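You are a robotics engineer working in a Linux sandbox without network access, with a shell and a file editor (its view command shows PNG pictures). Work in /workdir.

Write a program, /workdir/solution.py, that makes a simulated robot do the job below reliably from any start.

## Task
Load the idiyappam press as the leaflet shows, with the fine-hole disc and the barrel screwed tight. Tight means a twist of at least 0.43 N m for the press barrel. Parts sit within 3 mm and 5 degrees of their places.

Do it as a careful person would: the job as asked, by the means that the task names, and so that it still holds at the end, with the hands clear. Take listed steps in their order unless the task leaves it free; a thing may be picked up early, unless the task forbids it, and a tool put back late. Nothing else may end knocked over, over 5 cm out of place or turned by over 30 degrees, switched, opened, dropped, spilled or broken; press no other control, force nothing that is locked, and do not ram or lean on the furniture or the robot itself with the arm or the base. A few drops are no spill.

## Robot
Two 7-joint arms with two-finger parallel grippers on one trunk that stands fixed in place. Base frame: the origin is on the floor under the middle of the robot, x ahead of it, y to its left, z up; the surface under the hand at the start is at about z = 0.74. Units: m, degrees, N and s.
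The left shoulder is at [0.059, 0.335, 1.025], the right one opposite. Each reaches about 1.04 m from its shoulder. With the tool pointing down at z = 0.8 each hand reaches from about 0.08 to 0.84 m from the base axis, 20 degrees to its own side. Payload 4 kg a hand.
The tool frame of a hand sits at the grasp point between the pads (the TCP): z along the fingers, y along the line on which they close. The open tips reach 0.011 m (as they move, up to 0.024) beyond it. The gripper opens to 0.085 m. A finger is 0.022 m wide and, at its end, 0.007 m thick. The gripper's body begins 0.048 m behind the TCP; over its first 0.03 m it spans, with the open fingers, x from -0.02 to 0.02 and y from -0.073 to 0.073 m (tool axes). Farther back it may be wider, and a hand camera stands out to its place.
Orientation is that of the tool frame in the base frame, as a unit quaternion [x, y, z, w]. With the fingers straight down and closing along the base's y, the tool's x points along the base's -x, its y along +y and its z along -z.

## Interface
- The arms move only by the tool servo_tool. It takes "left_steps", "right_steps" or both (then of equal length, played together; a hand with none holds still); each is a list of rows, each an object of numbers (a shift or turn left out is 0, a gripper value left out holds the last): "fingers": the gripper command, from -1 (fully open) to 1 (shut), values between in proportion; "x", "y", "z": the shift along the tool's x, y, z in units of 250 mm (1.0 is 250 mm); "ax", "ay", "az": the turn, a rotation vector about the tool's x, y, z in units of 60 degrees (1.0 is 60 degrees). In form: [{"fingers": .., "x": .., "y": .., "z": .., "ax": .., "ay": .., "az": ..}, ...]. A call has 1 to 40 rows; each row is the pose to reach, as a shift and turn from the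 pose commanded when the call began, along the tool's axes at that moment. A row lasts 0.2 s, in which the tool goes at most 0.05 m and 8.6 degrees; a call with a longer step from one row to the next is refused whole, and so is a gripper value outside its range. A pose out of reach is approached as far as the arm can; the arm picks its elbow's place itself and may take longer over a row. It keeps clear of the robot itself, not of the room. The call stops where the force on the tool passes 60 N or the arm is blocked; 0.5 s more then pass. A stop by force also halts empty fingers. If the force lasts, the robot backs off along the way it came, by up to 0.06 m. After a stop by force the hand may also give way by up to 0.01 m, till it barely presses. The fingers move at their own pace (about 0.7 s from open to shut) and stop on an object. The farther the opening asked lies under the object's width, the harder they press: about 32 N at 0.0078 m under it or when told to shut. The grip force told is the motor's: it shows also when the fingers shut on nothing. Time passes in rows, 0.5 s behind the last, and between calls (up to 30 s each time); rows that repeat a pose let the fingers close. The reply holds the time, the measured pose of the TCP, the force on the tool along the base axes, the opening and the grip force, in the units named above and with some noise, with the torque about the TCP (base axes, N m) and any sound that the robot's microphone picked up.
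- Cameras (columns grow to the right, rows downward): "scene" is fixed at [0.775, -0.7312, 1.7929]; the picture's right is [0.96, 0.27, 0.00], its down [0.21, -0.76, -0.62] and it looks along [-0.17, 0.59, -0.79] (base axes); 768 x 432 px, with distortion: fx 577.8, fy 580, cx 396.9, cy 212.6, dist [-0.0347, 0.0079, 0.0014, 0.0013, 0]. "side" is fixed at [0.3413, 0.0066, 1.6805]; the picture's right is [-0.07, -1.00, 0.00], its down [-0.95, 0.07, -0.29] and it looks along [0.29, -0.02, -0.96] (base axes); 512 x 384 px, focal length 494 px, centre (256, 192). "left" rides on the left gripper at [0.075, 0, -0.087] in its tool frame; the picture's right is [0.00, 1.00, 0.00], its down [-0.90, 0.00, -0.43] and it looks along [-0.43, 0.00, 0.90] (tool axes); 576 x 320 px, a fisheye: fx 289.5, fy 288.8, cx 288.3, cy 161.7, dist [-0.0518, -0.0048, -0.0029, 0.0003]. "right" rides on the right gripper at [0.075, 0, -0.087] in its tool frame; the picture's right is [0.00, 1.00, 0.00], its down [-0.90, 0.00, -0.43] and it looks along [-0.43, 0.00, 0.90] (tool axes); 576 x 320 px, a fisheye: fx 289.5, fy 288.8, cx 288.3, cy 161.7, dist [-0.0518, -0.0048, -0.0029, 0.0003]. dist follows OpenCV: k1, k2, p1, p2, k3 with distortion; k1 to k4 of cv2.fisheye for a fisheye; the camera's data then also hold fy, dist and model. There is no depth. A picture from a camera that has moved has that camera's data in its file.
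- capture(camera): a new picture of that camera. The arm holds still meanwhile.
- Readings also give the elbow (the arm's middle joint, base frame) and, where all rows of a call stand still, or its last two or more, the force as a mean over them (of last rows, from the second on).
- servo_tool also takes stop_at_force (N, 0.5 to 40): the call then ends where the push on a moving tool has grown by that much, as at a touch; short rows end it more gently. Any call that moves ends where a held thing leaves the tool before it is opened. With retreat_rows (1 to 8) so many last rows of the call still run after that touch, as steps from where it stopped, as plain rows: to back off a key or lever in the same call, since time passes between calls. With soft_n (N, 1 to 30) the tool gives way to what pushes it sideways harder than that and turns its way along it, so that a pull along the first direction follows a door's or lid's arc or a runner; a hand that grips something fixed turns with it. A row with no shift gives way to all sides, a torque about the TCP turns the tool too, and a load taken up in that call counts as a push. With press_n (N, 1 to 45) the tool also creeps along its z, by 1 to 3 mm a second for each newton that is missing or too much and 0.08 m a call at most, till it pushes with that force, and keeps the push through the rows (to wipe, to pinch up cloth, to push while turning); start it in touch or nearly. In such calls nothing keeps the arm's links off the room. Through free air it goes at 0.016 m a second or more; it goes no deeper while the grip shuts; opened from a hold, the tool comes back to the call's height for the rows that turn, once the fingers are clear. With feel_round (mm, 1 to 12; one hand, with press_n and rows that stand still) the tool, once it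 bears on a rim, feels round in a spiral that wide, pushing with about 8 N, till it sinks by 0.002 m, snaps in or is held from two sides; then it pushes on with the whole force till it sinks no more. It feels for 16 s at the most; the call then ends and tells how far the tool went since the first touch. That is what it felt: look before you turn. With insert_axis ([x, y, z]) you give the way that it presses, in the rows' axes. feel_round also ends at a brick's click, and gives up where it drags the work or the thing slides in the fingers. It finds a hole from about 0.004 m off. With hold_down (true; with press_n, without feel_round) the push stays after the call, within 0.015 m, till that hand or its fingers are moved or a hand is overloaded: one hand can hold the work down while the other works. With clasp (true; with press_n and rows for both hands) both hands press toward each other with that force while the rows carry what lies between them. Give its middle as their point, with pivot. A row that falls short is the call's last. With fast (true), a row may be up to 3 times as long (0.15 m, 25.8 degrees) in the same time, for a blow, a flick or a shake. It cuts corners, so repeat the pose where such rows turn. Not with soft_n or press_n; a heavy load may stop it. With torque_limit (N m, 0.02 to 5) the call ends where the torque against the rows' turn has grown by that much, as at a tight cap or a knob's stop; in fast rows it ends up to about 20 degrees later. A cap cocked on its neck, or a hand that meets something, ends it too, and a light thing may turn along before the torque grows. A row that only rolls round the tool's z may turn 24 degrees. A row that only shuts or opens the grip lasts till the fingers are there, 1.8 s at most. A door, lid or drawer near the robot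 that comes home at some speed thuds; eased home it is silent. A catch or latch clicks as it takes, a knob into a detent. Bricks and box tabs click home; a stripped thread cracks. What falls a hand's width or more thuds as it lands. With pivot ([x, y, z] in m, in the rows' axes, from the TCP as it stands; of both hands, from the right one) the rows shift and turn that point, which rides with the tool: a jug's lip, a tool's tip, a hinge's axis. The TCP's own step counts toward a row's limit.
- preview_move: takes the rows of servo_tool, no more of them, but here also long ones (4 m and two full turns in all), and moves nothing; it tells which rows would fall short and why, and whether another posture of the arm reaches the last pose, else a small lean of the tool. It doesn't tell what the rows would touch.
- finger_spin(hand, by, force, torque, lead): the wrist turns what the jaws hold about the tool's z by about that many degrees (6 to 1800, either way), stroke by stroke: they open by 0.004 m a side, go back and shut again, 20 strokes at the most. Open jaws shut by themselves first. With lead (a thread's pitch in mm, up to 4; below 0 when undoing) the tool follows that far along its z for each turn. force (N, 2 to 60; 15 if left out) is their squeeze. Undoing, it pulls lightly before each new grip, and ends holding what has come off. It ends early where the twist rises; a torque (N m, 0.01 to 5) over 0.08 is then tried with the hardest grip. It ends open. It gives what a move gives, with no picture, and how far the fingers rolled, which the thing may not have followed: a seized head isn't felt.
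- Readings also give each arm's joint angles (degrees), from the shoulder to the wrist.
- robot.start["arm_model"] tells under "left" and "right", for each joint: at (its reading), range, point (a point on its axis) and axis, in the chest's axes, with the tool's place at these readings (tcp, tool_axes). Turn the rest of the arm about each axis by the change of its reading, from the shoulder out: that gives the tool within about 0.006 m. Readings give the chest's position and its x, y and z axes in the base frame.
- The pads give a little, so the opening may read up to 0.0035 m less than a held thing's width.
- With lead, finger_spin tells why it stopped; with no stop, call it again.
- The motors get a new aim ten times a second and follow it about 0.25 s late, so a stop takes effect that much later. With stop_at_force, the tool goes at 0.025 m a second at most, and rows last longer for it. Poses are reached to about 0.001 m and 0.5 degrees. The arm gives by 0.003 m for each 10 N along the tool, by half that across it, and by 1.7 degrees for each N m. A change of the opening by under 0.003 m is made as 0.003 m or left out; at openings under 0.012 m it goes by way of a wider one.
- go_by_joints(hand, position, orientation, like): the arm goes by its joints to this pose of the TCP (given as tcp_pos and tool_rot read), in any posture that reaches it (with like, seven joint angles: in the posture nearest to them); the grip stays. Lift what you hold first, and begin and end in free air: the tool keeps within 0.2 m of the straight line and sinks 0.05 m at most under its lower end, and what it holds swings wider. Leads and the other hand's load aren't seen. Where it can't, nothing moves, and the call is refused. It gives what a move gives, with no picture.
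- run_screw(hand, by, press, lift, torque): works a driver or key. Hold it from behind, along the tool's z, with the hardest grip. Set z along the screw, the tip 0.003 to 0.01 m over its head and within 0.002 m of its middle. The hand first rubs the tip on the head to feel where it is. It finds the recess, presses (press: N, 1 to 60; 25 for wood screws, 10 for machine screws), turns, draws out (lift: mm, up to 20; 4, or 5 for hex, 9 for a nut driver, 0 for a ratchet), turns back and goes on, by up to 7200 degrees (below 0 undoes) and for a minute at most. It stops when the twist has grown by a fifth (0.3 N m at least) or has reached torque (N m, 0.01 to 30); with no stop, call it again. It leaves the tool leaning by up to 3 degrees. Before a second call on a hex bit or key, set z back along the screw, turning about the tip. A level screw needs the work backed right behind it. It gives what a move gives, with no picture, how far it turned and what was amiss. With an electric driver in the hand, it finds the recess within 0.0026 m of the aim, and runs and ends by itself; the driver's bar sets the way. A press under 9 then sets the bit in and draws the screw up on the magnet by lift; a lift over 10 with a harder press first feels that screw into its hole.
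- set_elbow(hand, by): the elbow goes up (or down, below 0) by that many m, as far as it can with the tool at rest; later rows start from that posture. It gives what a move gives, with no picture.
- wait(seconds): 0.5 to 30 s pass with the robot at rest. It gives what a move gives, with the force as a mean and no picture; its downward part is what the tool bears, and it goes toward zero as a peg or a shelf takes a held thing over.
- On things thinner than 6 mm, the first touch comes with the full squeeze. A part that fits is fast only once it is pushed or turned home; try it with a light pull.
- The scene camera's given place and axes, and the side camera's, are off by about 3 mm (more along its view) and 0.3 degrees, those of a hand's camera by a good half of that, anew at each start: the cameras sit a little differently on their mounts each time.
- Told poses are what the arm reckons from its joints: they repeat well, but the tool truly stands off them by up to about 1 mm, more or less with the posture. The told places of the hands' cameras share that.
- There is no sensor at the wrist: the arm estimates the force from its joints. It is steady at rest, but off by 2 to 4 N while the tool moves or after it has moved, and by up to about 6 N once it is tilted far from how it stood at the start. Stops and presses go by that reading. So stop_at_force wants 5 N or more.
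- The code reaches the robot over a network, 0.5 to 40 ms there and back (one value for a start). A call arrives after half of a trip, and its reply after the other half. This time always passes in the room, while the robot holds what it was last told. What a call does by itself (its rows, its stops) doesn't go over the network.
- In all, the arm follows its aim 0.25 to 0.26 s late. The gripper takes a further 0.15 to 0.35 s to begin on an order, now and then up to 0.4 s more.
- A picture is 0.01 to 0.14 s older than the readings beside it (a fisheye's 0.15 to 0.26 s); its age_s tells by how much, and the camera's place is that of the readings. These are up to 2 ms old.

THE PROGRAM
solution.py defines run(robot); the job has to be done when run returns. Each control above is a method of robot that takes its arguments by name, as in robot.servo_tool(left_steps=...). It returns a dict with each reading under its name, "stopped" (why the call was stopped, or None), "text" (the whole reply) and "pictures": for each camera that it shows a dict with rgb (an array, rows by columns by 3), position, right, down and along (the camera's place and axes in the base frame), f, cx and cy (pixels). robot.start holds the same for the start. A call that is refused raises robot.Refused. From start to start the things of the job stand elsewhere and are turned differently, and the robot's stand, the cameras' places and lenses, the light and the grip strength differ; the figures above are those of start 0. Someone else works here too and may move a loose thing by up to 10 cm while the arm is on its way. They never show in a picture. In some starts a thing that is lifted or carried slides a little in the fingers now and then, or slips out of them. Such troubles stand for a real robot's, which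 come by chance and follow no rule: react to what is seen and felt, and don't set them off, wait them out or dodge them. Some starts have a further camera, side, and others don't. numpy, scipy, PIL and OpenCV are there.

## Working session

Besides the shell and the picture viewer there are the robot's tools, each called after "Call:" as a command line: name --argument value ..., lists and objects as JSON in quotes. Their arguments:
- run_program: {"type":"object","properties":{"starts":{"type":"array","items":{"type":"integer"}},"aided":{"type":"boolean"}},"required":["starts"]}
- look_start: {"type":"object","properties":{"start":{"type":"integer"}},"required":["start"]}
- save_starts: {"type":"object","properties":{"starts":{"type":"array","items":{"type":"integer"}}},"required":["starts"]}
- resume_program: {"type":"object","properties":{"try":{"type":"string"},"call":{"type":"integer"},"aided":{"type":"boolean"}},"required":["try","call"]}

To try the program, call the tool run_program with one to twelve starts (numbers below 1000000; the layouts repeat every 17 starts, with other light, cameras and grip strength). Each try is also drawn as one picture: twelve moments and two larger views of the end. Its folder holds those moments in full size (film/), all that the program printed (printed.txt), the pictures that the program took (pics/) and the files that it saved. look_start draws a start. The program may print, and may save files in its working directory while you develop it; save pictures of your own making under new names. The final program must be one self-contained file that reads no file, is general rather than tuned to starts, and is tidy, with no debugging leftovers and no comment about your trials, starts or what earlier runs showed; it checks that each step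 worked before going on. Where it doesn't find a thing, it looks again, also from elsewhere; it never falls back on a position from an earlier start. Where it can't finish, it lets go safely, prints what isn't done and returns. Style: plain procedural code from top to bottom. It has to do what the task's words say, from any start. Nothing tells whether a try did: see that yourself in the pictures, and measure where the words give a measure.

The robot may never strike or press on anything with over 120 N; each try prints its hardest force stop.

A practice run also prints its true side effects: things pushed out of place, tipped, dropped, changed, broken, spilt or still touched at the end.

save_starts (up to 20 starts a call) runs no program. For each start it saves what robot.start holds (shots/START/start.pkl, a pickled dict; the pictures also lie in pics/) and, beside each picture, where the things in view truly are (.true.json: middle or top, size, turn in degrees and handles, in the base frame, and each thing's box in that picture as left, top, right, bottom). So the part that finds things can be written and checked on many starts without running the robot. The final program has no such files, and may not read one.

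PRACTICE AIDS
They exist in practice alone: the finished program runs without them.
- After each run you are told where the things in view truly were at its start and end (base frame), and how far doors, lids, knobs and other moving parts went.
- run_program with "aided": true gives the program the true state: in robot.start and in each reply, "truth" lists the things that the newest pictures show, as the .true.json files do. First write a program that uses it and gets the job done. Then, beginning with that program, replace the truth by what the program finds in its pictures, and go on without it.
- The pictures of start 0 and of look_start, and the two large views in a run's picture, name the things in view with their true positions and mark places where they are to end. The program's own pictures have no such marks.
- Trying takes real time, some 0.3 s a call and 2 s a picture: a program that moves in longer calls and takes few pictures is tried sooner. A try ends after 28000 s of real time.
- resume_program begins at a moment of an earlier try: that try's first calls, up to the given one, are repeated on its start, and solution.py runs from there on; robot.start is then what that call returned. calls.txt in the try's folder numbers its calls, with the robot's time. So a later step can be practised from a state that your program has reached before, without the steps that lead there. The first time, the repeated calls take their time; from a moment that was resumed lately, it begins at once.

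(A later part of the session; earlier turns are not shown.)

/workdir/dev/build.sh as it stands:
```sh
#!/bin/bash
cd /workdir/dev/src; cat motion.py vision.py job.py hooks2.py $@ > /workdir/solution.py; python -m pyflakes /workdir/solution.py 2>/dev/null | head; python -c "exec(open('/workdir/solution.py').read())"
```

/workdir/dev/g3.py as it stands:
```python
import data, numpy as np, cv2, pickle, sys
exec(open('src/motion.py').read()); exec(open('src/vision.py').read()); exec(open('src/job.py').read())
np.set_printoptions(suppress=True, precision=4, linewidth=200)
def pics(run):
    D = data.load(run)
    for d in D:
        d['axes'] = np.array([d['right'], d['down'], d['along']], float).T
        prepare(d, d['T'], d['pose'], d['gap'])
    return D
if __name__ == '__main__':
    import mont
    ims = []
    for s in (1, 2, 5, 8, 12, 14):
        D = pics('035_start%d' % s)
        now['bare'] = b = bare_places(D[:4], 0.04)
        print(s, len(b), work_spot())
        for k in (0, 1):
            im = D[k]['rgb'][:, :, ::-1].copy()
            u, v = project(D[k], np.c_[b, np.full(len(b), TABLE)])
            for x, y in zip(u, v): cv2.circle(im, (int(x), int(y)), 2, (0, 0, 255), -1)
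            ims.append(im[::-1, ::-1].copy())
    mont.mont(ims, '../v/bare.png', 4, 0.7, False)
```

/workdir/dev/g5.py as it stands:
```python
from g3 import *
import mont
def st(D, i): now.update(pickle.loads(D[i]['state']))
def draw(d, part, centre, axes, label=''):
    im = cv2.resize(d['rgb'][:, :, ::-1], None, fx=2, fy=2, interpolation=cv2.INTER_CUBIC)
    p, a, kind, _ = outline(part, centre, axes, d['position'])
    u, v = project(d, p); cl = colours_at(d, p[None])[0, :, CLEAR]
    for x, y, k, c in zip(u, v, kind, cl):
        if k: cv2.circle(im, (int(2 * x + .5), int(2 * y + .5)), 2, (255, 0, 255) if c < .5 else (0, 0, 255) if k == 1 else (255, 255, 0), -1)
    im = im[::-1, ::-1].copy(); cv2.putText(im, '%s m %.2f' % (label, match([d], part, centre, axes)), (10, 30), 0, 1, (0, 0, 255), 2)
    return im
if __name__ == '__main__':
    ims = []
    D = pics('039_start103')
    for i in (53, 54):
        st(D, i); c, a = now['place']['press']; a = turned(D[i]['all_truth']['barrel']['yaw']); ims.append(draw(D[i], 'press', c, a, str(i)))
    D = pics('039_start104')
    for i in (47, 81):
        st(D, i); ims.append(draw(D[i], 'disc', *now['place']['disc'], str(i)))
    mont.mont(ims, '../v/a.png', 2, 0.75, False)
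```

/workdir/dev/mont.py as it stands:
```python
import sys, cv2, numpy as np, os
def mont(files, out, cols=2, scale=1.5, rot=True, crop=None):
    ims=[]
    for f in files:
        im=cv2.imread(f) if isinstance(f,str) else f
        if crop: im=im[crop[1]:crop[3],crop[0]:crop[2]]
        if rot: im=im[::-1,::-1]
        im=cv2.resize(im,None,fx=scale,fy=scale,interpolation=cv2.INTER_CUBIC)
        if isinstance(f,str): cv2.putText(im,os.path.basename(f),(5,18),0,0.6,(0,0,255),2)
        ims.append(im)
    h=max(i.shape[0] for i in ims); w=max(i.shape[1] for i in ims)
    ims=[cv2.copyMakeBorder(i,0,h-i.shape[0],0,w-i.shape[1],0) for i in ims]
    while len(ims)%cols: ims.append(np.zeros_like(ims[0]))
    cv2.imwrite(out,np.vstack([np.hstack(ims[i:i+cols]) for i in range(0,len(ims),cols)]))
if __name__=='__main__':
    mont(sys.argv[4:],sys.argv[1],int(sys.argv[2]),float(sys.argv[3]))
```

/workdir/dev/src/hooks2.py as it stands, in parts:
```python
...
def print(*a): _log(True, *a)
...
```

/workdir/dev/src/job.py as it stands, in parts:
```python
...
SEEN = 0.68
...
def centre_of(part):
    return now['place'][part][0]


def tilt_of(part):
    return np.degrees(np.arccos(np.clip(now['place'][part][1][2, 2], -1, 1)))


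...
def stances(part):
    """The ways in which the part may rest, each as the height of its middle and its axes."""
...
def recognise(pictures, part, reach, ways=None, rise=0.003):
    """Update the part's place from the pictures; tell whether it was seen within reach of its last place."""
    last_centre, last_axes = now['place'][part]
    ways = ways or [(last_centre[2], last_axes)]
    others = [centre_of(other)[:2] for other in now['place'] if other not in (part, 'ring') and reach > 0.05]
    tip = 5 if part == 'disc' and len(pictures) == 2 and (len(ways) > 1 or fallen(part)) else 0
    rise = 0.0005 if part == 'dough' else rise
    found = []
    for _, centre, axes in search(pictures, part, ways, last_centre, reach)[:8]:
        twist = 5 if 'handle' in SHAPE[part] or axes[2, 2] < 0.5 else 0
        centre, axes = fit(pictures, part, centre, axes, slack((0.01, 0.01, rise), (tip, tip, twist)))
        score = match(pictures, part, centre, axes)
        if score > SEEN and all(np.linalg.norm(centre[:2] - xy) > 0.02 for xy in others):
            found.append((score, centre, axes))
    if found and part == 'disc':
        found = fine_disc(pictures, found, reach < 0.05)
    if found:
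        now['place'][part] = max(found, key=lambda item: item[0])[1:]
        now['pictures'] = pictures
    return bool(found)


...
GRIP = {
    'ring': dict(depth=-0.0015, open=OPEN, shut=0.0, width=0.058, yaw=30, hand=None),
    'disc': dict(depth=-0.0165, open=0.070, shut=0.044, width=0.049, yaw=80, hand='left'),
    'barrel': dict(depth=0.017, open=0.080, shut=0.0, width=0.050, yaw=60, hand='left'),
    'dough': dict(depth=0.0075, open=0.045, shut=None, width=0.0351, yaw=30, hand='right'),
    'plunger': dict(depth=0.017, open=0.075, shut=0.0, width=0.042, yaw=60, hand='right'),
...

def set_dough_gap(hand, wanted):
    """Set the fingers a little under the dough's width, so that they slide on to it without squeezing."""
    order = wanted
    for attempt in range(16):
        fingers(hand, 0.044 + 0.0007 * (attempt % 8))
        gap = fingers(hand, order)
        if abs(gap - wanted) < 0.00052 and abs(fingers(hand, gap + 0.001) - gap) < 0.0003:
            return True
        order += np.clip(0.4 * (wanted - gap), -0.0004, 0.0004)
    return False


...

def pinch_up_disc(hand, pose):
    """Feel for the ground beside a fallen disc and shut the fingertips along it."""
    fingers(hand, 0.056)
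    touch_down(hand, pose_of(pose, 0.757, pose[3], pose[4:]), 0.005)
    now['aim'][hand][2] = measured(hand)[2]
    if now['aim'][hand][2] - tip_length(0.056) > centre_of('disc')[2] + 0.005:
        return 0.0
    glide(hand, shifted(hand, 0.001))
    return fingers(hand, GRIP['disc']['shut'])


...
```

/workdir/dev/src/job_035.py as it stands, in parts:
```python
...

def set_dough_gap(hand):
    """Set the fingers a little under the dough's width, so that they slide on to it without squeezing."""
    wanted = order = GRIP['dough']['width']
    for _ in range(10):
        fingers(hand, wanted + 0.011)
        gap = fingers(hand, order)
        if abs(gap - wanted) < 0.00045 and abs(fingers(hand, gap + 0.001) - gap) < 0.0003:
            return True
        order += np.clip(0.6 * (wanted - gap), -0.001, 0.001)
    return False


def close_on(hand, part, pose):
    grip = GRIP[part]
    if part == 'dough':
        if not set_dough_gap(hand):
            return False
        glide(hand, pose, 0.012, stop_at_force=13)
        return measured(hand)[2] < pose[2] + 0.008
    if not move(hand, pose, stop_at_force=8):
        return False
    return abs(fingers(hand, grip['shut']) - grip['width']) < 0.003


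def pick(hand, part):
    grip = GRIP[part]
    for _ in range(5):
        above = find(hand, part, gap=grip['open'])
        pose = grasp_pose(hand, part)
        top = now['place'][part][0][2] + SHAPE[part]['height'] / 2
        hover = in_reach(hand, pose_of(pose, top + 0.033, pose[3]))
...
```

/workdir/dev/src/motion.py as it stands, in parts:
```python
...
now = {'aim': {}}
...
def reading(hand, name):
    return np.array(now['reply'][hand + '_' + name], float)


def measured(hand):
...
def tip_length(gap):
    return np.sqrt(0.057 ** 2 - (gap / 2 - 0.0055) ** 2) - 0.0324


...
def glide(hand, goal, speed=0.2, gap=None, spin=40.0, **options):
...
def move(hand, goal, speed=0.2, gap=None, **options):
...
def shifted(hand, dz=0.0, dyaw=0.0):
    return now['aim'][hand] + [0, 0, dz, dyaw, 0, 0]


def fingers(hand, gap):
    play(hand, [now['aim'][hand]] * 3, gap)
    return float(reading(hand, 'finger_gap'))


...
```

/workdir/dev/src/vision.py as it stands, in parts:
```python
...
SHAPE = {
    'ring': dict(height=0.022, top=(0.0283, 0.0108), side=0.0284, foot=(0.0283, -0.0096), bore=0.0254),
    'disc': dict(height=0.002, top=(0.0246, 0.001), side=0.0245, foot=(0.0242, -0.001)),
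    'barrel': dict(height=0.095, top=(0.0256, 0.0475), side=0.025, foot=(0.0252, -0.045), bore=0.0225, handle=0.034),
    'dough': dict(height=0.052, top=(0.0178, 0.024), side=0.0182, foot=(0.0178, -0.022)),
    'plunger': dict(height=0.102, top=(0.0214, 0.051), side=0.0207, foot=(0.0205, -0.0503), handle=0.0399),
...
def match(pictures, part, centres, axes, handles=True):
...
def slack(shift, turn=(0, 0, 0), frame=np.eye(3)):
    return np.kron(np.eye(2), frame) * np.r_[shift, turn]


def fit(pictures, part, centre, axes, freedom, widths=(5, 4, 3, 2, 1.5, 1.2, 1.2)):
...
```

```bash
cd /workdir/dev; python - <<'E'
s=open('src/job.py').read()
old="""        twist = 5 if 'handle' in SHAPE[part] or axes[2, 2] < 0.5 else 0
        centre, axes = fit(pictures, part, centre, axes, slack((0.01, 0.01, rise), (tip, tip, twist)))
"""
new="""        turn = (tip, tip, 5 * ('handle' in SHAPE[part])) if axes[2, 2] > 0.5 else (5, 5, 5) if 'handle' in SHAPE[part] else (0, 0, 5)
        centre, axes = fit(pictures, part, centre, axes, slack((0.01, 0.01, rise), turn))
"""
assert old in s
open('src/job.py','w').write(s.replace(old,new))
E
cat > g11.py <<'E'
from g5 import *
import re,glob
for run in sys.argv[1:]:
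    D = None
    for l in open('/workdir/runs/%s/full.txt' % run):
        m = re.match(r'(UN)?SEEN (\d+) (barrel|plunger) ([\d.]+) .*tilt ([\d.]+)/(\d+) m ([-\d.]+)', l)
        if not m or not 45 < int(m.group(6)) < 135: continue
        D = D or pics(run)
        i, part, reach = int(m.group(2)), m.group(3), float(m.group(4))
        st(D, i)
        if reach > 0.05: P = D[i-1:i+1]; ways = stances(part)
        else:
            P = D[i:i+1] if reach > 0.01 else D[i-1:i+1]; ways = None
            if part in last: now['place'][part] = last[part]
        ok = recognise(P, part, reach, ways)
        c, a = now['place'][part]; t = D[i]['all_truth'][part]
        last = {part: (c, a)}
        print(run, i, part, reach, 'old', 'UN' if m.group(1) else 'ok', m.group(7), 'new', ok, '%.2f' % match(P, part, c, a), np.round((c - t['centre']) * 1000, 1), 'tilt %.0f/%s' % (tilt_of(part), t['tilt']))
E
timeout 560 python g11.py 048_start130 048_start131 048_start135
```

```text
048_start130 68 barrel 0.14 old ok 0.68 new True 0.75 [ 1.9 -2.  -4.5] tilt 94/99
048_start130 69 barrel 0.015 old UN 0.17 new False 0.24 [ 1.9 -2.  -4.5] tilt 94/99
048_start130 71 barrel 0.14 old ok 0.69 new True 0.71 [-0.8 -1.7 -2.8] tilt 92/99
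048_start130 72 barrel 0.015 old UN 0.50 new False 0.64 [-0.8 -1.7 -2.8] tilt 92/99
048_start130 74 barrel 0.14 old UN 0.70 new False 0.70 [-0.5 -2.  -4.2] tilt 90/99
048_start130 75 barrel 0.2 old UN 0.68 new False 0.68 [-0.5 -2.  -4.2] tilt 90/99
048_start130 76 barrel 0.3 old ok 0.70 new True 0.70 [ 0.7 -1.3 -5.2] tilt 94/99
048_start130 77 barrel 0.015 old UN 0.64 new False 0.38 [ 0.7 -1.3 -5.2] tilt 94/99
048_start130 79 barrel 0.14 old ok 0.70 new True 0.71 [-0.9 -1.4 -1.4] tilt 94/99
048_start130 80 barrel 0.015 old UN 0.56 new False 0.64 [-0.9 -1.4 -1.4] tilt 94/99
048_start130 82 barrel 0.14 old ok 0.69 new True 0.72 [-1.2 -0.2 -2.1] tilt 95/99
048_start130 92 plunger 0.14 old ok 0.91 new True 0.96 [ 0.7  2.2 -3.9] tilt 94/90
048_start130 93 plunger 0.015 old ok 1.00 new True 1.00 [ 1.4  2.6 -5.5] tilt 96/90
048_start130 94 plunger 0.008 old ok 0.92 new True 0.95 [1.4 3.  1.2] tilt 93/90
048_start131 51 barrel 0.14 old ok 0.93 new True 0.93 [ 2.4 -0.5 -1.9] tilt 91/90
048_start131 52 barrel 0.015 old ok 1.00 new True 1.00 [ 3.2 -1.   0.2] tilt 91/90
048_start131 53 barrel 0.008 old ok 0.93 new True 0.92 [ 2.9 -0.7 -2.7] tilt 91/90
048_start131 73 plunger 0.14 old ok 0.90 new True 1.00 [ 0.9  2.2 -4.6] tilt 86/82
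048_start131 74 plunger 0.015 old ok 1.00 new True 0.99 [-0.1  3.7 -9.6] tilt 92/82
048_start131 75 plunger 0.008 old ok 0.74 new True 0.81 [ -1.4   3.  -12.2] tilt 94/82
048_start135 55 barrel 0.14 old ok 0.93 new True 0.94 [-0.2  1.7 -2.5] tilt 91/90
048_start135 56 barrel 0.015 old ok 0.98 new True 0.97 [0.  1.3 1.4] tilt 90/90
048_start135 57 barrel 0.008 old ok 0.94 new True 0.94 [-0.   1.3 -0.1] tilt 90/90
048_start135 77 plunger 0.14 old ok 1.00 new True 1.00 [-0.8  2.2 -7.7] tilt 96/97
048_start135 78 plunger 0.015 old ok 0.82 new True 1.00 [-2.1  1.7 -4.1] tilt 102/97
048_start135 79 plunger 0.008 old UN 0.53 new True 0.90 [-2.5  1.9 -3.2] tilt 100/97
048_start135 81 plunger 0.14 old ok 1.00 new True 1.00 [-0.8  1.5 -9. ] tilt 96/97
048_start135 82 plunger 0.015 old ok 0.82 new True 1.00 [-2.4  2.  -3.9] tilt 102/97
048_start135 83 plunger 0.008 old ok 0.78 new True 1.00 [-2.6  2.4 -2.3] tilt 100/97
```

```bash
cd /workdir/dev; python - <<'E'
from g5 import *
D = pics('048_start130')
ims=[]
for i in (69,72,77,82):
    st(D,i); c,a=now['place']['barrel']
    if i==82: 
        recognise(D[i-1:i+1],'barrel',0.14,stances('barrel')); c,a=now['place']['barrel']
    ims.append(draw(D[i],'barrel',c,a,str(i)))
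mont.mont(ims,'../v/a.png',2,0.7,False)
E
```

```text
(no output)
```

View /workdir/v/a.png

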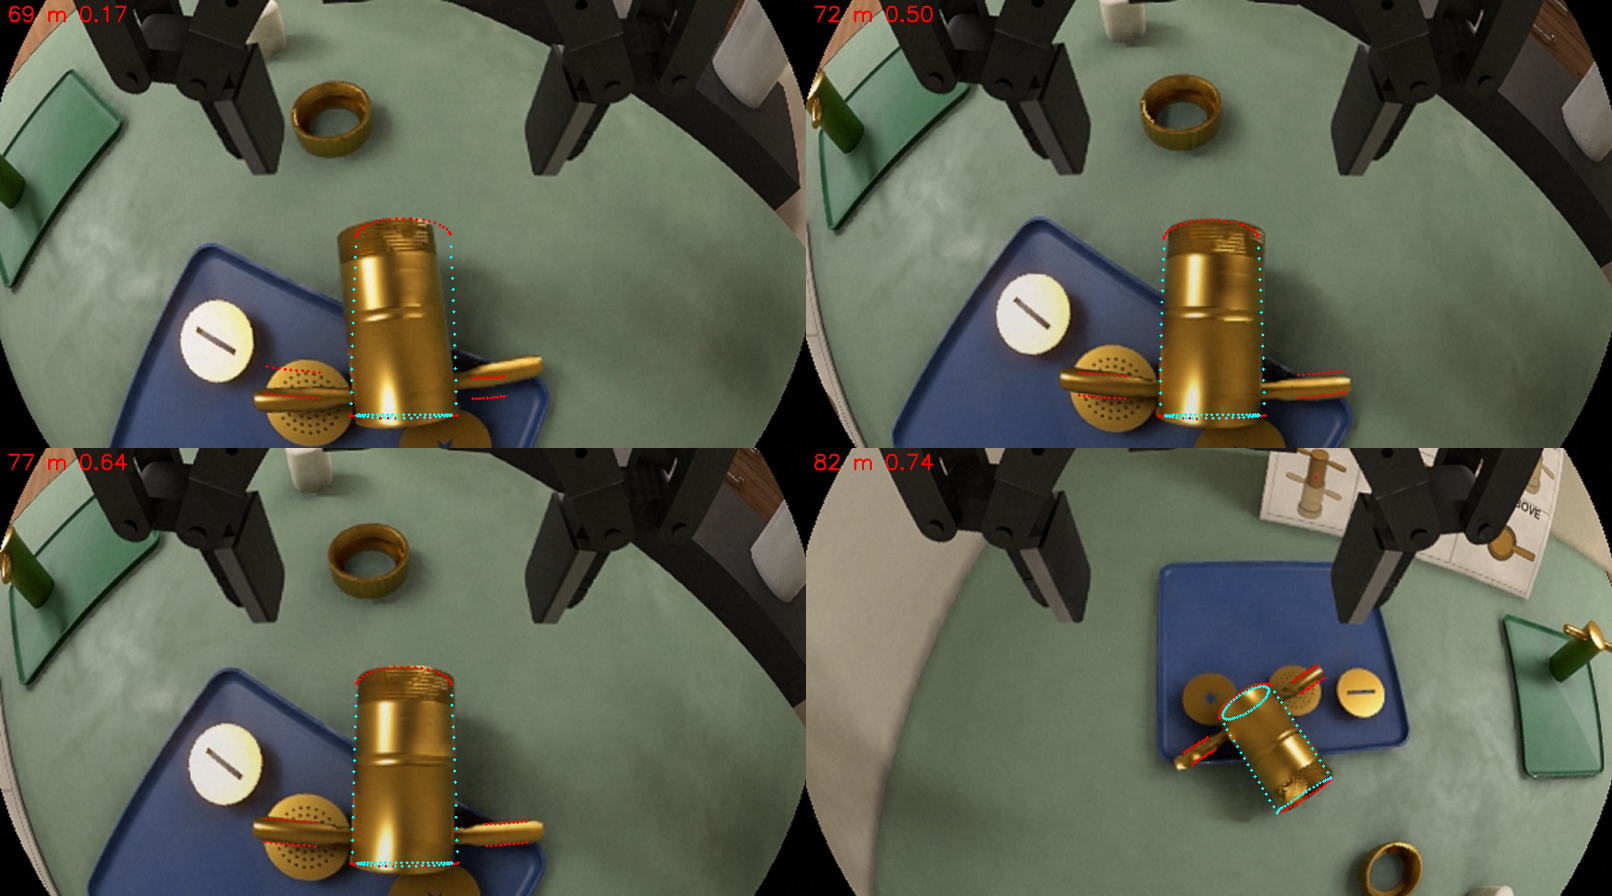

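```bash
cd /workdir/dev; python - <<'E'
s=open('src/job.py').read()
s=s.replace("""        turn = (tip, tip, 5 * ('handle' in SHAPE[part])) if axes[2, 2] > 0.5 else (5, 5, 5) if 'handle' in SHAPE[part] else (0, 0, 5)
""","""        lying, handled = axes[2, 2] < 0.5, 'handle' in SHAPE[part]
        turn = (3, 3, 5) if lying and handled else (tip, tip, 5 * (lying or handled))
""")
s=s.replace("""        if score > SEEN and all(np.linalg.norm(centre[:2] - xy) > 0.02 for xy in others):""",
"""        least = SEEN - 0.13 * (lying and handled and reach < 0.05)
        if score > least and all(np.linalg.norm(centre[:2] - xy) > 0.02 for xy in others):""")
a=s.index("def set_dough_gap"); b=s.index("def pinch_up_disc")
s=s[:a]+'''def set_dough_gap(hand):
    """Set the fingers a little under the dough's width, so that they slide on to it without squeezing.

    They stop on a coarse grid of openings, which shifts when they go by way of a narrow one.
    """
    wanted = GRIP['dough']['width']
    for between in (0.044,) + (0.0, 0.003, 0.006) * 4:
        fingers(hand, between)
        fingers(hand, 0.044)
        gap = fingers(hand, wanted)
        if abs(gap - wanted) < 0.00042 and abs(fingers(hand, gap + 0.001) - gap) < 0.0003:
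            return True
    return False


def slide_on_dough(hand, pose):
    """Go down over the dough in short steps as long as it gives way easily; tell whether that got deep enough."""
    start = now['aim'][hand].copy()
    if not (move(hand, shifted(hand, 0.012)) and set_dough_gap(hand) and move(hand, start, 0.05)):
        return False
    forces = []
    for step in np.linspace(start, pose, 17)[1:]:
        glide(hand, step, 0.008)
        forces.append(reading(hand, 'contact_force')[2])
        if forces[-1] - np.mean(forces[:3]) > 5.2:
            break
    return measured(hand)[2] - tip_length(GRIP['dough']['width']) < centre_of('dough')[2] + 0.002


'''+s[b:]
s=s.replace("shut=None, width=0.0351,","shut=None, width=0.03495,")
open('src/job.py','w').write(s)
E
timeout 300 python g11.py 048_start130 | head -11; ./build.sh
```

```text
048_start130 68 barrel 0.14 old ok 0.68 new True 0.74 [ 2.1 -2.1 -4.7] tilt 93/99
048_start130 69 barrel 0.015 old UN 0.17 new False 0.20 [ 2.1 -2.1 -4.7] tilt 93/99
048_start130 71 barrel 0.14 old ok 0.69 new True 0.71 [-0.7 -1.7 -3. ] tilt 91/99
048_start130 72 barrel 0.015 old UN 0.50 new True 0.65 [-0.1 -0.6 -0.1] tilt 98/99
048_start130 74 barrel 0.14 old UN 0.70 new False 0.70 [-0.5 -2.  -4.2] tilt 90/99
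048_start130 75 barrel 0.2 old UN 0.68 new False 0.68 [-0.5 -2.  -4.2] tilt 90/99
048_start130 76 barrel 0.3 old ok 0.70 new True 0.69 [-0.3 -0.4 -2.8] tilt 92/99
048_start130 77 barrel 0.015 old UN 0.64 new True 0.67 [ 0.3 -0.  -0.6] tilt 98/99
048_start130 79 barrel 0.14 old ok 0.70 new True 0.70 [-0.9 -1.4 -1.5] tilt 94/99
048_start130 80 barrel 0.015 old UN 0.56 new True 0.66 [-0.3 -1.  -0.6] tilt 99/99
048_start130 82 barrel 0.14 old ok 0.69 new True 0.71 [-0.5 -1.5 -1.5] tilt 94/99
```

Call:
run_program --starts '[136,137,138,139,140,141,142,143,144,145,146,147]' --aided true

```text
start 136: the program ran to its end; ended at 490 s after 368 calls; force stops 0; side effects: none; picture: runs/050_start136/film.png
truly, at the start (base frame, m): press ring middle [0.661, 0.002, 0.751], turned -84.0 degrees; fine-hole disc middle [0.603, 0.219, 0.757], turned -95.0 degrees; dough roll middle [0.621, -0.192, 0.77], turned -91.0 degrees; press plunger middle [0.72, -0.233, 0.795], turned -91.0 degrees; press barrel middle [0.707, 0.21, 0.791], turned -95.0 degrees; slot disc middle [0.597, 0.149, 0.757], turned -95.0 degrees; star disc middle [0.609, 0.289, 0.757], turned -95.0 degrees; blue tray middle [0.657, 0.214, 0.748], turned -95.0 degrees; green tray middle [0.675, -0.232, 0.745], turned -91.0 degrees
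truly, at the end (base frame, m): press ring middle [0.458, -0.004, 0.751], turned 135.0 degrees; fine-hole disc middle [0.457, -0.004, 0.745], turned 158.0 degrees; dough roll middle [0.457, -0.005, 0.772], turned -97.0 degrees; press plunger middle [0.458, -0.004, 0.849], turned -62.0 degrees; press barrel middle [0.458, -0.004, 0.794], turned 117.0 degrees; star disc middle [0.609, 0.289, 0.757], turned -95.0 degrees; slot disc middle [0.597, 0.149, 0.757], turned -95.0 degrees; blue tray middle [0.658, 0.214, 0.748], turned -95.0 degrees; green tray middle [0.675, -0.232, 0.745], turned -91.0 degrees
TWIST 0.78
The press is loaded.
END 490 s, 368 calls, 92 pictures

start 137: the program ran to its end; ended at 630 s after 489 calls; force stops 0; side effects: none; picture: runs/050_start137/film.png
truly, at the start (base frame, m): press ring middle [0.598, -0.04, 0.751], turned -112.0 degrees; fine-hole disc middle [0.551, 0.212, 0.757], turned -95.0 degrees; dough roll middle [0.56, -0.189, 0.77], turned -102.0 degrees; press plunger middle [0.65, -0.249, 0.795], turned -102.0 degrees; press barrel middle [0.656, 0.203, 0.791], turned -95.0 degrees; slot disc middle [0.545, 0.143, 0.757], turned -95.0 degrees; blue tray middle [0.606, 0.207, 0.748], turned -95.0 degrees; star disc middle [0.558, 0.282, 0.757], turned -95.0 degrees; green tray middle [0.606, -0.239, 0.745], turned -102.0 degrees; leaflet middle [0.856, -0.051, 0.873], turned -91.0 degrees
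truly, at the end (base frame, m): press ring middle [0.453, 0.028, 0.751], turned 113.0 degrees; fine-hole disc middle [0.453, 0.028, 0.745], turned 93.0 degrees; dough roll middle [0.452, 0.03, 0.772], turned -100.0 degrees; press plunger middle [0.453, 0.028, 0.849], turned -60.0 degrees; press barrel middle [0.453, 0.028, 0.794], turned -61.0 degrees; star disc middle [0.558, 0.282, 0.757], turned -95.0 degrees; slot disc middle [0.545, 0.143, 0.757], turned -95.0 degrees; green tray middle [0.606, -0.239, 0.745], turned -102.0 degrees; blue tray middle [0.606, 0.208, 0.748], turned -95.0 degrees
LOST 52 barrel gap 0.0489 {'centre': [0.49, 0.03, 0.809], 'tilt': 5}
 167.2 call 153 put_down left barrel from load<load_barrel
 171.6 call 156 hunt left barrel from load<load_barrel
 194.2 call 169 stand_up left barrel from pick<load<load_barrel
 219.0 call 183 hunt left barrel from pick<load<load_barrel
 272.5 call 238 hunt left ring from bring_over<insert<load<load_barrel
TWIST 0.8
The press is loaded.
END 630 s, 489 calls, 130 pictures

start 138: the program ran to its end; ended at 518 s after 379 calls; force stops 0; side effects: none; picture: runs/050_start138/film.png
truly, at the start (base frame, m): press ring middle [0.597, 0.052, 0.751], turned -105.0 degrees; fine-hole disc middle [0.566, 0.242, 0.757], turned -91.0 degrees; dough roll middle [0.559, -0.142, 0.77], turned -92.0 degrees; press plunger middle [0.657, -0.186, 0.795], turned -92.0 degrees; press barrel middle [0.671, 0.24, 0.791], turned -91.0 degrees; slot disc middle [0.564, 0.172, 0.757], turned -91.0 degrees; star disc middle [0.567, 0.312, 0.757], turned -91.0 degrees; blue tray middle [0.621, 0.241, 0.748], turned -91.0 degrees; green tray middle [0.612, -0.184, 0.745], turned -92.0 degrees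; leaflet middle [0.866, 0.045, 0.873], turned -94.0 degrees
truly, at the end (base frame, m): press ring middle [0.449, 0.002, 0.751], turned 119.0 degrees; fine-hole disc middle [0.449, 0.002, 0.745], turned 158.0 degrees; dough roll middle [0.449, 0.002, 0.772], turned -93.0 degrees; press plunger middle [0.448, 0.002, 0.849], turned -61.0 degrees; press barrel middle [0.449, 0.002, 0.794], turned 117.0 degrees; slot disc middle [0.564, 0.172, 0.757], turned -91.0 degrees; blue tray middle [0.621, 0.241, 0.748], turned -91.0 degrees; green tray middle [0.612, -0.184, 0.745], turned -92.0 degrees
!106 l shift_held<carry<bring_over<insert stopped in row 3 (left hand): the held thing left the tool; the comman []
LOST 26 disc gap 0.0445 {'centre': [0.566, 0.242, 0.757], 'tilt': 0}
 106.0 call 81 put_down left disc from load<load_disc
 109.2 call 83 hunt left disc from load<load_disc
TWIST 0.7
The press is loaded.
END 518 s, 379 calls, 92 pictures

start 139: the program ran to its end; ended at 498 s after 381 calls; force stops 0; side effects: none; picture: runs/050_start139/film.png
truly, at the start (base frame, m): press ring middle [0.652, -0.071, 0.751], turned -88.0 degrees; fine-hole disc middle [0.593, 0.16, 0.757], turned -88.0 degrees; dough roll middle [0.603, -0.259, 0.77], turned -95.0 degrees; press plunger middle [0.699, -0.308, 0.795], turned -95.0 degrees; press barrel middle [0.698, 0.163, 0.791], turned -88.0 degrees; slot disc middle [0.595, 0.09, 0.757], turned -88.0 degrees; star disc middle [0.59, 0.23, 0.757], turned -88.0 degrees; blue tray middle [0.648, 0.162, 0.748], turned -88.0 degrees; green tray middle [0.654, -0.304, 0.745], turned -95.0 degrees
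truly, at the end (base frame, m): press ring middle [0.457, 0.0, 0.751], turned 135.0 degrees; fine-hole disc middle [0.457, -0.001, 0.745], turned 162.0 degrees; dough roll middle [0.457, 0.0, 0.772], turned -93.0 degrees; press plunger middle [0.457, 0.0, 0.849], turned -61.0 degrees; press barrel middle [0.457, 0.0, 0.794], turned 117.0 degrees; star disc middle [0.59, 0.23, 0.757], turned -88.0 degrees; green tray middle [0.654, -0.304, 0.745], turned -95.0 degrees; blue tray middle [0.648, 0.162, 0.748], turned -88.0 degrees; slot disc middle [0.595, 0.09, 0.757], turned -88.0 degrees
  28.8 call 18 hunt right ring from pick<set_ring
TWIST 0.78
The press is loaded.
END 498 s, 381 calls, 98 pictures

start 140: the program ran to its end; ended at 497 s after 372 calls; force stops 0; side effects: none; picture: runs/050_start140/film.png
truly, at the start (base frame, m): press ring middle [0.645, 0.004, 0.751], turned -89.0 degrees; fine-hole disc middle [0.602, 0.178, 0.757], turned -80.0 degrees; dough roll middle [0.603, -0.19, 0.77], turned -88.0 degrees; press plunger middle [0.704, -0.226, 0.795], turned -88.0 degrees; press barrel middle [0.705, 0.196, 0.791], turned -80.0 degrees; green tray middle [0.659, -0.228, 0.745], turned -88.0 degrees; star disc middle [0.59, 0.247, 0.757], turned -80.0 degrees; slot disc middle [0.614, 0.109, 0.757], turned -80.0 degrees; blue tray middle [0.656, 0.187, 0.748], turned -80.0 degrees
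truly, at the end (base frame, m): press ring middle [0.455, 0.005, 0.751], turned 137.0 degrees; fine-hole disc middle [0.455, 0.004, 0.745], turned 167.0 degrees; dough roll middle [0.454, 0.007, 0.772], turned -73.0 degrees; press plunger middle [0.455, 0.005, 0.849], turned -57.0 degrees; press barrel middle [0.455, 0.005, 0.794], turned 122.0 degrees; star disc middle [0.59, 0.247, 0.757], turned -80.0 degrees; green tray middle [0.659, -0.228, 0.745], turned -88.0 degrees; blue tray middle [0.656, 0.187, 0.748], turned -80.0 degrees; slot disc middle [0.614, 0.109, 0.757], turned -80.0 degrees
TWIST 1.05
 386.2 call 263 hunt right dough from pick<load<load_dough
The press is loaded.
END 497 s, 372 calls, 94 pictures

start 141: the program ran to its end; ended at 515 s after 384 calls; force stops 0; side effects: none; picture: runs/050_start141/film.png
truly, at the start (base frame, m): press ring middle [0.645, 0.0, 0.751], turned -82.0 degrees; fine-hole disc middle [0.596, 0.191, 0.757], turned -76.0 degrees; dough roll middle [0.612, -0.196, 0.77], turned -88.0 degrees; press plunger middle [0.714, -0.232, 0.795], turned -88.0 degrees; press barrel middle [0.698, 0.216, 0.791], turned -76.0 degrees; star disc middle [0.579, 0.259, 0.757], turned -76.0 degrees; slot disc middle [0.613, 0.123, 0.757], turned -76.0 degrees; blue tray middle [0.649, 0.204, 0.748], turned -76.0 degrees; green tray middle [0.669, -0.234, 0.745], turned -88.0 degrees
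truly, at the end (base frame, m): press ring middle [0.459, 0.002, 0.751], turned 154.0 degrees; fine-hole disc middle [0.458, 0.001, 0.745], turned 169.0 degrees; dough roll middle [0.459, 0.003, 0.772], turned -83.0 degrees; press plunger middle [0.46, 0.002, 0.849], turned -51.0 degrees; press barrel middle [0.459, 0.002, 0.794], turned 128.0 degrees; star disc middle [0.579, 0.259, 0.757], turned -76.0 degrees; blue tray middle [0.649, 0.204, 0.748], turned -76.0 degrees; slot disc middle [0.613, 0.123, 0.757], turned -76.0 degrees; green tray middle [0.669, -0.234, 0.745], turned -88.0 degrees
TWIST 0.92
 390.7 call 263 hunt right dough from pick<load<load_dough
The press is loaded.
END 515 s, 384 calls, 99 pictures

start 142: the program ran to its end; ended at 499 s after 382 calls; force stops 0; side effects: none; picture: runs/050_start142/film.png
truly, at the start (base frame, m): press ring middle [0.711, -0.038, 0.751], turned -109.0 degrees; fine-hole disc middle [0.649, 0.216, 0.757], turned -105.0 degrees; dough roll middle [0.668, -0.18, 0.77], turned -93.0 degrees; press plunger middle [0.765, -0.226, 0.795], turned -93.0 degrees; press barrel middle [0.751, 0.189, 0.791], turned -105.0 degrees; slot disc middle [0.631, 0.149, 0.757], turned -105.0 degrees; star disc middle [0.668, 0.284, 0.757], turned -105.0 degrees; blue tray middle [0.703, 0.202, 0.748], turned -105.0 degrees; green tray middle [0.72, -0.223, 0.745], turned -93.0 degrees
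truly, at the end (base frame, m): press ring middle [0.458, -0.009, 0.751], turned 113.0 degrees; fine-hole disc middle [0.457, -0.009, 0.745], turned 85.0 degrees; dough roll middle [0.456, -0.01, 0.772], turned -93.0 degrees; press plunger middle [0.457, -0.009, 0.849], turned -60.0 degrees; press barrel middle [0.458, -0.009, 0.794], turned 119.0 degrees; star disc middle [0.668, 0.284, 0.757], turned -105.0 degrees; slot disc middle [0.631, 0.149, 0.757], turned -105.0 degrees; blue tray middle [0.703, 0.202, 0.748], turned -105.0 degrees; green tray middle [0.72, -0.223, 0.745], turned -93.0 degrees
TWIST 0.87
The press is loaded.
END 499 s, 382 calls, 96 pictures

start 143: the program ran to its end; ended at 496 s after 364 calls; force stops 0; side effects: none; picture: runs/050_start143/film.png
truly, at the start (base frame, m): press ring middle [0.577, -0.037, 0.751], turned -115.0 degrees; fine-hole disc middle [0.556, 0.187, 0.757], turned -87.0 degrees; dough roll middle [0.564, -0.188, 0.77], turned -100.0 degrees; press plunger middle [0.656, -0.244, 0.795], turned -100.0 degrees; press barrel middle [0.66, 0.192, 0.791], turned -87.0 degrees; star disc middle [0.552, 0.257, 0.757], turned -87.0 degrees; slot disc middle [0.559, 0.117, 0.757], turned -87.0 degrees; green tray middle [0.612, -0.237, 0.745], turned -100.0 degrees; blue tray middle [0.611, 0.19, 0.748], turned -87.0 degrees
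truly, at the end (base frame, m): press ring middle [0.446, 0.003, 0.751], turned 107.0 degrees; fine-hole disc middle [0.445, 0.003, 0.745], turned 85.0 degrees; dough roll middle [0.446, 0.003, 0.772], turned -93.0 degrees; press plunger middle [0.446, 0.004, 0.849], turned -61.0 degrees; press barrel middle [0.446, 0.003, 0.794], turned 117.0 degrees; star disc middle [0.552, 0.257, 0.757], turned -87.0 degrees; green tray middle [0.612, -0.237, 0.745], turned -100.0 degrees; blue tray middle [0.611, 0.19, 0.748], turned -87.0 degrees; slot disc middle [0.559, 0.117, 0.757], turned -87.0 degrees
TWIST 0.8
The press is loaded.
END 496 s, 364 calls, 90 pictures

start 144: the program ran to its end; ended at 524 s after 397 calls; force stops 0; side effects: none; picture: runs/050_start144/film.png
truly, at the start (base frame, m): press ring middle [0.66, -0.072, 0.751], turned -95.0 degrees; fine-hole disc middle [0.59, 0.14, 0.757], turned -97.0 degrees; dough roll middle [0.603, -0.249, 0.77], turned -91.0 degrees; press plunger middle [0.702, -0.291, 0.795], turned -91.0 degrees; press barrel middle [0.694, 0.128, 0.791], turned -97.0 degrees; slot disc middle [0.581, 0.071, 0.757], turned -97.0 degrees; star disc middle [0.598, 0.21, 0.757], turned -97.0 degrees; green tray middle [0.657, -0.29, 0.745], turned -91.0 degrees; blue tray middle [0.644, 0.134, 0.748], turned -97.0 degrees
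truly, at the end (base frame, m): press ring middle [0.453, 0.001, 0.751], turned 137.0 degrees; fine-hole disc middle [0.454, 0.002, 0.745], turned 96.0 degrees; dough roll middle [0.453, 0.001, 0.772], turned -93.0 degrees; press plunger middle [0.453, 0.001, 0.849], turned -51.0 degrees; press barrel middle [0.453, 0.001, 0.794], turned 128.0 degrees; star disc middle [0.598, 0.209, 0.757], turned -97.0 degrees; green tray middle [0.657, -0.29, 0.745], turned -91.0 degrees; slot disc middle [0.582, 0.07, 0.757], turned -97.0 degrees; blue tray middle [0.645, 0.133, 0.748], turned -97.0 degrees
  32.7 call 18 hunt right ring from pick<set_ring
HELD 40 barrel False [0.6959 0.1267 0.7909] err [ 0.9 -1.3 -0.1] foot err [ 1.  -1.1] yaw err 0.4 tilt 0.3/0 m 0.95 off [-0.5 -1.  52.8]
 142.1 call 121 put_down left barrel from load<load_barrel
 150.5 call 128 hunt left barrel from load<load_barrel
TWIST 0.96
The press is loaded.
END 524 s, 397 calls, 102 pictures

start 145: the program ran to its end; ended at 538 s after 407 calls; force stops 0; side effects: none; picture: runs/050_start145/film.png
truly, at the start (base frame, m): press ring middle [0.652, 0.046, 0.751], turned -77.0 degrees; fine-hole disc middle [0.607, 0.253, 0.757], turned -86.0 degrees; dough roll middle [0.612, -0.149, 0.77], turned -101.0 degrees; press plunger middle [0.702, -0.208, 0.795], turned -101.0 degrees; press barrel middle [0.712, 0.261, 0.791], turned -86.0 degrees; slot disc middle [0.613, 0.184, 0.757], turned -86.0 degrees; star disc middle [0.602, 0.323, 0.757], turned -86.0 degrees; green tray middle [0.658, -0.199, 0.745], turned -101.0 degrees; blue tray middle [0.662, 0.257, 0.748], turned -86.0 degrees
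truly, at the end (base frame, m): press ring middle [0.455, -0.004, 0.751], turned 159.0 degrees; fine-hole disc middle [0.454, -0.004, 0.745], turned 166.0 degrees; dough roll middle [0.455, -0.005, 0.772], turned -101.0 degrees; press plunger middle [0.455, -0.005, 0.849], turned -53.0 degrees; press barrel middle [0.455, -0.004, 0.794], turned 126.0 degrees; star disc middle [0.602, 0.323, 0.757], turned -86.0 degrees; slot disc middle [0.613, 0.184, 0.757], turned -86.0 degrees; blue tray middle [0.662, 0.258, 0.748], turned -86.0 degrees; green tray middle [0.658, -0.199, 0.745], turned -101.0 degrees
!36 l shift_held<carry<set_ring stopped in row 4 (left hand): the held thing left the tool; the comman []
LOST 7 ring gap 0.0324 {'centre': [0.651, 0.047, 0.751], 'tilt': 0}
  36.5 call 24 put_down left ring from set_ring
TWIST 0.86
HELD 84 plunger False [ 0.6643 -0.1644  0.8017] err [-6.7  9.6  6.7] foot err [-8.8 12.8] yaw err 1.5 tilt 4.3/1 m 0.89 off [ 2.6  0.5 49. ]
 471.9 call 347 put_down right plunger from load<load_plunger
 483.7 call 358 hunt right plunger from load<load_plunger
The press is loaded.
END 538 s, 407 calls, 106 pictures

start 146: the program ran to its end; ended at 503 s after 392 calls; force stops 0; side effects: none; picture: runs/050_start146/film.png
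truly, at the start (base frame, m): press ring middle [0.696, -0.036, 0.751], turned -84.0 degrees; fine-hole disc middle [0.658, 0.185, 0.757], turned -83.0 degrees; dough roll middle [0.668, -0.196, 0.77], turned -91.0 degrees; press plunger middle [0.767, -0.237, 0.795], turned -91.0 degrees; press barrel middle [0.762, 0.198, 0.791], turned -83.0 degrees; green tray middle [0.722, -0.236, 0.745], turned -91.0 degrees; star disc middle [0.649, 0.254, 0.757], turned -83.0 degrees; slot disc middle [0.666, 0.115, 0.757], turned -83.0 degrees; blue tray middle [0.712, 0.192, 0.748], turned -83.0 degrees
truly, at the end (base frame, m): press ring middle [0.459, -0.018, 0.751], turned 135.0 degrees; fine-hole disc middle [0.459, -0.019, 0.745], turned 157.0 degrees; dough roll middle [0.46, -0.018, 0.772], turned -96.0 degrees; press plunger middle [0.459, -0.018, 0.849], turned -61.0 degrees; press barrel middle [0.459, -0.018, 0.794], turned 117.0 degrees; star disc middle [0.649, 0.254, 0.757], turned -83.0 degrees; slot disc middle [0.666, 0.115, 0.757], turned -83.0 degrees; green tray middle [0.722, -0.236, 0.745], turned -91.0 degrees; blue tray middle [0.712, 0.192, 0.748], turned -83.0 degrees
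TWIST 0.79
 388.4 call 275 hunt right dough from pick<load<load_dough
The press is loaded.
END 503 s, 392 calls, 103 pictures

start 147: the program ran to its end; ended at 489 s after 373 calls; force stops 0; side effects: none; picture: runs/050_start147/film.png
truly, at the start (base frame, m): press ring middle [0.661, -0.079, 0.751], turned -104.0 degrees; fine-hole disc middle [0.6, 0.117, 0.757], turned -77.0 degrees; dough roll middle [0.607, -0.247, 0.77], turned -89.0 degrees; press plunger middle [0.708, -0.285, 0.795], turned -89.0 degrees; press barrel middle [0.702, 0.141, 0.791], turned -77.0 degrees; green tray middle [0.663, -0.286, 0.745], turned -89.0 degrees; star disc middle [0.584, 0.185, 0.757], turned -77.0 degrees; slot disc middle [0.616, 0.049, 0.757], turned -77.0 degrees; blue tray middle [0.653, 0.129, 0.748], turned -77.0 degrees
truly, at the end (base frame, m): press ring middle [0.451, -0.004, 0.751], turned 126.0 degrees; fine-hole disc middle [0.451, -0.003, 0.745], turned 160.0 degrees; dough roll middle [0.452, -0.002, 0.772], turned -94.0 degrees; press plunger middle [0.451, -0.004, 0.849], turned -55.0 degrees; press barrel middle [0.451, -0.004, 0.794], turned 124.0 degrees; star disc middle [0.584, 0.185, 0.757], turned -77.0 degrees; green tray middle [0.663, -0.286, 0.745], turned -89.0 degrees; blue tray middle [0.653, 0.129, 0.748], turned -77.0 degrees; slot disc middle [0.616, 0.049, 0.757], turned -77.0 degrees
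  29.6 call 18 hunt right ring from pick<set_ring
TWIST 0.88
The press is loaded.
END 489 s, 373 calls, 95 pictures
```

```bash
cd /workdir/runs; grep -n -B12 -A8 "^LOST" 050_start137/full.txt | cut -c1-230; python ../dev/g10.py 050; for d in 050_*; do grep -c set_dough_gap $d/full.txt; done | tr '\n' ' '
```

```text
190-   159.8 L shift_held<carry<bring_over<insert [ 0.4468 -0.0099  0.8406] [60.   3.4  5.7] err [0.2 0.3 2.3] [-0.1 -0.3  0.2] gap 0.0491 39.7 F [-2.5, 1.9, 6.4] Mz -0.08 E [0.24 0.12 1.34] [49 41  7 87  2 54 75]   
191-   160.7 L shift_held<carry<bring_over<insert [ 0.4468 -0.0099  0.8406] [60.   3.4  5.7] err [-0.   0.5  1.4] [-0.1  0.  -0.1] gap 0.0491 39.8 F [-1.8, 2.8, 10.0] Mz -0.05 E [0.24 0.12 1.34] [49 41  7 88  2 54 75]   
192-PIC 50 call 146 still_held<still_held<shift_held<carry
193-HELD 50 barrel True [ 0.4475 -0.0086  0.8136] err [-1.5 -2.6  0.6] foot err [-0.1  0.2] yaw err -0.9 tilt 3.8/5 m 0.83 off [ 2.2 -0.1 28.3]
194-   163.0 L shift_held<carry<bring_over<insert [0.4697 0.0123 0.8399] [60.   1.6  2.3] err [-0.4 -2.7 -0.6] [-0.1  0.7 -0.2] gap 0.0491 40.4 F [-4.9, -1.8, 6.7] Mz -0.14 E [0.26 0.15 1.35] [43 40  5 89  0 51 81]   
195-   163.9 L shift_held<carry<bring_over<insert [0.4697 0.0123 0.8399] [60.   1.6  2.3] err [ 1.5  0.2 -0.4] [ 0.1  0.3 -0.4] gap 0.0491 40.1 F [-1.9, -2.2, 3.5] Mz -0.15 E [0.27 0.15 1.34] [42 40  5 88  0 51 82]   
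196-PIC 51 call 149 still_held<still_held<shift_held<carry
197-HELD 51 barrel True [0.471  0.0107 0.8118] err [-1.  -2.3  0.8] foot err [-1.2 -3.6] yaw err 0.9 tilt 1.6/3 m 0.60 off [ 2.9 -0.4 27.6]
198-   165.4 L shift_held<carry<bring_over<insert [0.4902 0.0297 0.8392] [60.   2.2  3.5] err [ 0.7  2.7 -2. ] [ 0.  -0.6 -0.3] gap 0.0489 39.9 F [-3.1, -0.9, 3.3] Mz -0.09 E [0.28 0.16 1.34] [39 42  5 87  0 53 84]   
199-   166.3 L shift_held<carry<bring_over<insert [0.4902 0.0297 0.8392] [60.   2.2  3.5] err [ 0.   1.5 -1.7] [ 0.1 -0.   0.5] gap 0.0489 40.2 F [-2.5, 1.4, 2.2] Mz -0.22 E [0.28 0.15 1.34] [41 42  5 86  1 53 83]   
200-   167.2 L shift_held<carry<bring_over<insert [0.4902 0.0297 0.8392] [60.   2.2  3.5] err [-0.6 -0.9 -1. ] [-0.1  0.6 -0.4] gap 0.0489 40.4 F [-1.5, -0.6, -3.6] Mz -0.13 E [0.27 0.16 1.34] [40 41  5 88  1 51 83]   
201-PIC 52 call 153 still_held<still_held<shift_held<carry
202:LOST 52 barrel gap 0.0489 {'centre': [0.49, 0.03, 0.809], 'tilt': 5}
203- 167.2 call 153 put_down left barrel from load<load_barrel
204-   169.2 L fingers<release<put_down<load [0.4902 0.0297 0.8392] [60.   2.2  3.5] err [-0.4 -0.9 -0.9] [-0.1  0.6 -0.4] gap 0.0656 0.1 F [-1.8, 0.2, 0.8] Mz -0.13 E [0.27 0.16 1.34] [40 41  5 88  1 51 83]   
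205-   170.7 L release<put_down<load<load_barrel [0.4902 0.0297 0.8842] [60.   2.2  3.5] err [-0.5 -1.3 -1. ] [-0.1  0.6 -0.4] gap 0.0656 0.0 F [-2.4, 0.8, -0.5] Mz -0.33 E [0.26 0.17 1.36] [40 37  5 85  2 58 83]   
206-   171.6 L release<put_down<load<load_barrel [0.4902 0.0297 0.8842] [60.   2.2  3.5] err [ 0.1  0.  -0. ] [ 0.1 -0.2  0.2] gap 0.0656 0.1 F [-2.8, -0.9, 0.6] Mz -0.23 E [0.26 0.17 1.36] [40 38  5 84  2 59 83]   
207- 171.6 call 156 hunt left barrel from load<load_barrel
208-   173.8 L travel<hunt<load<load_barrel [ 0.5102 -0.0003  0.97  ] [10.  0.  0.] err [-0.4 -0.1 -0.1] [ 0.3 -0.1  0.2] gap 0.0656 0.2 F [-2.9, 1.2, -0.2] Mz -0.19 E [0.28 0.2  1.36] [ 32  38  -9  67   6  76 130]   
209-PIC 53 call 158 hunt<load<load_barrel
210-   175.1 L travel<hunt<load<load_barrel [0.4702 0.0897 1.    ] [10.  0.  0.] err [-0.2 -0.1  0.2] [ 0.4 -0.1  0.1] gap 0.0656 0.0 F [-1.5, 0.7, 0.5] Mz -0.22 E [0.23 0.26 1.41] [ 25  25  -9  83   4  72 136]   
34.7 050_start143 n17 lag 0.3 dF 2.0 gend 36.1 gf 2.0 2.0 ok ['T0:20.2', 'T1:19.7']
34.8 050_start147 n17 lag -0.2 dF 2.3 gend 35.2 gf 1.7 1.3 ok ['T0:19.5', 'T0:17.9']
35.1 050_start137 n17 lag 0.0 dF 2.6 gend 35.6 gf 2.1 1.4 ok ['T0:18.9', 'T0:17.6']
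35.1 050_start144 n17 lag 0.5 dF 0.8 gend 35.6 gf 1.6 1.4 ok ['T0:20.6', 'T1:19.']
35.1 050_start145 n17 lag 1.2 dF 2.7 gend 35.5 gf 1.7 1.6 ok ['T0:20.1', 'T0:19.7']
35.2 050_start136 n17 lag 0.6 dF 2.8 gend 35.9 gf 1.5 1.2 ok ['T0:18.4', 'T0:18.9']
35.2 050_start138 n17 lag 1.0 dF 0.5 gend 35.6 gf 1.5 0.9 ok ['T0:20.4', 'T2:19.5']
35.2 050_start139 n17 lag 1.6 dF 1.4 gend 36.1 gf 1.7 1.7 ok ['T0:21.5', 'T1:20.4']
35.3 050_start140 n17 lag 0.7 dF 1.2 gend 35.6 gf 2.5 1.7 ok ['T0:20.6', 'T1:19.1']
35.3 050_start141 n17 lag -0.2 dF 1.0 gend 35.9 gf 1.6 1.6 ok ['T0:18.8', 'T3:17.']
35.3 050_start142 n17 lag 0.9 dF 3.0 gend 35.6 gf 1.6 1.2 ok ['T0:19.3', 'T1:19.8']
35.3 050_start146 n17 lag 0.6 dF 2.3 gend 36.0 gf 2.0 1.2 ok ['T0:21.3', 'T3:18.6']
4 4 4 4 4 4 4 4 4 4 4 4 
```

```bash
cd /workdir/dev; python - <<'E'
from g5 import *
D = pics('050_start137')
ims=[]
for i in (50,51,52,53):
    st(D,i); c,a=now['place']['barrel']
    t=D[i]['all_truth']['barrel']; print(i,t['centre'],t['tilt'],t['yaw'],D[i]['pose'], D[i]['all_truth']['ring']['centre'])
    ims.append(draw(D[i],'barrel',c,a,str(i)))
mont.mont(ims,'../v/a.png',2,0.6,False)
E
```

```text
50 [0.449, -0.006, 0.813] 5 -87.0 [ 0.4468 -0.0094  0.842  59.86    3.3672  5.6438] [0.451, -0.001, 0.751]
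51 [0.472, 0.013, 0.811] 3 -86.0 [ 0.4712  0.0125  0.8395 60.0588  1.9391  1.9156] [0.463, 0.009, 0.751]
52 [0.49, 0.03, 0.809] 5 -86.0 [ 0.4896  0.0288  0.8382 59.9022  2.846   3.0948] [0.463, 0.009, 0.751]
53 [0.538, 0.002, 0.765] 90 -95.0 [ 0.5098 -0.0004  0.9699 10.3266 -0.1347  0.2179] [0.462, 0.009, 0.751]
```

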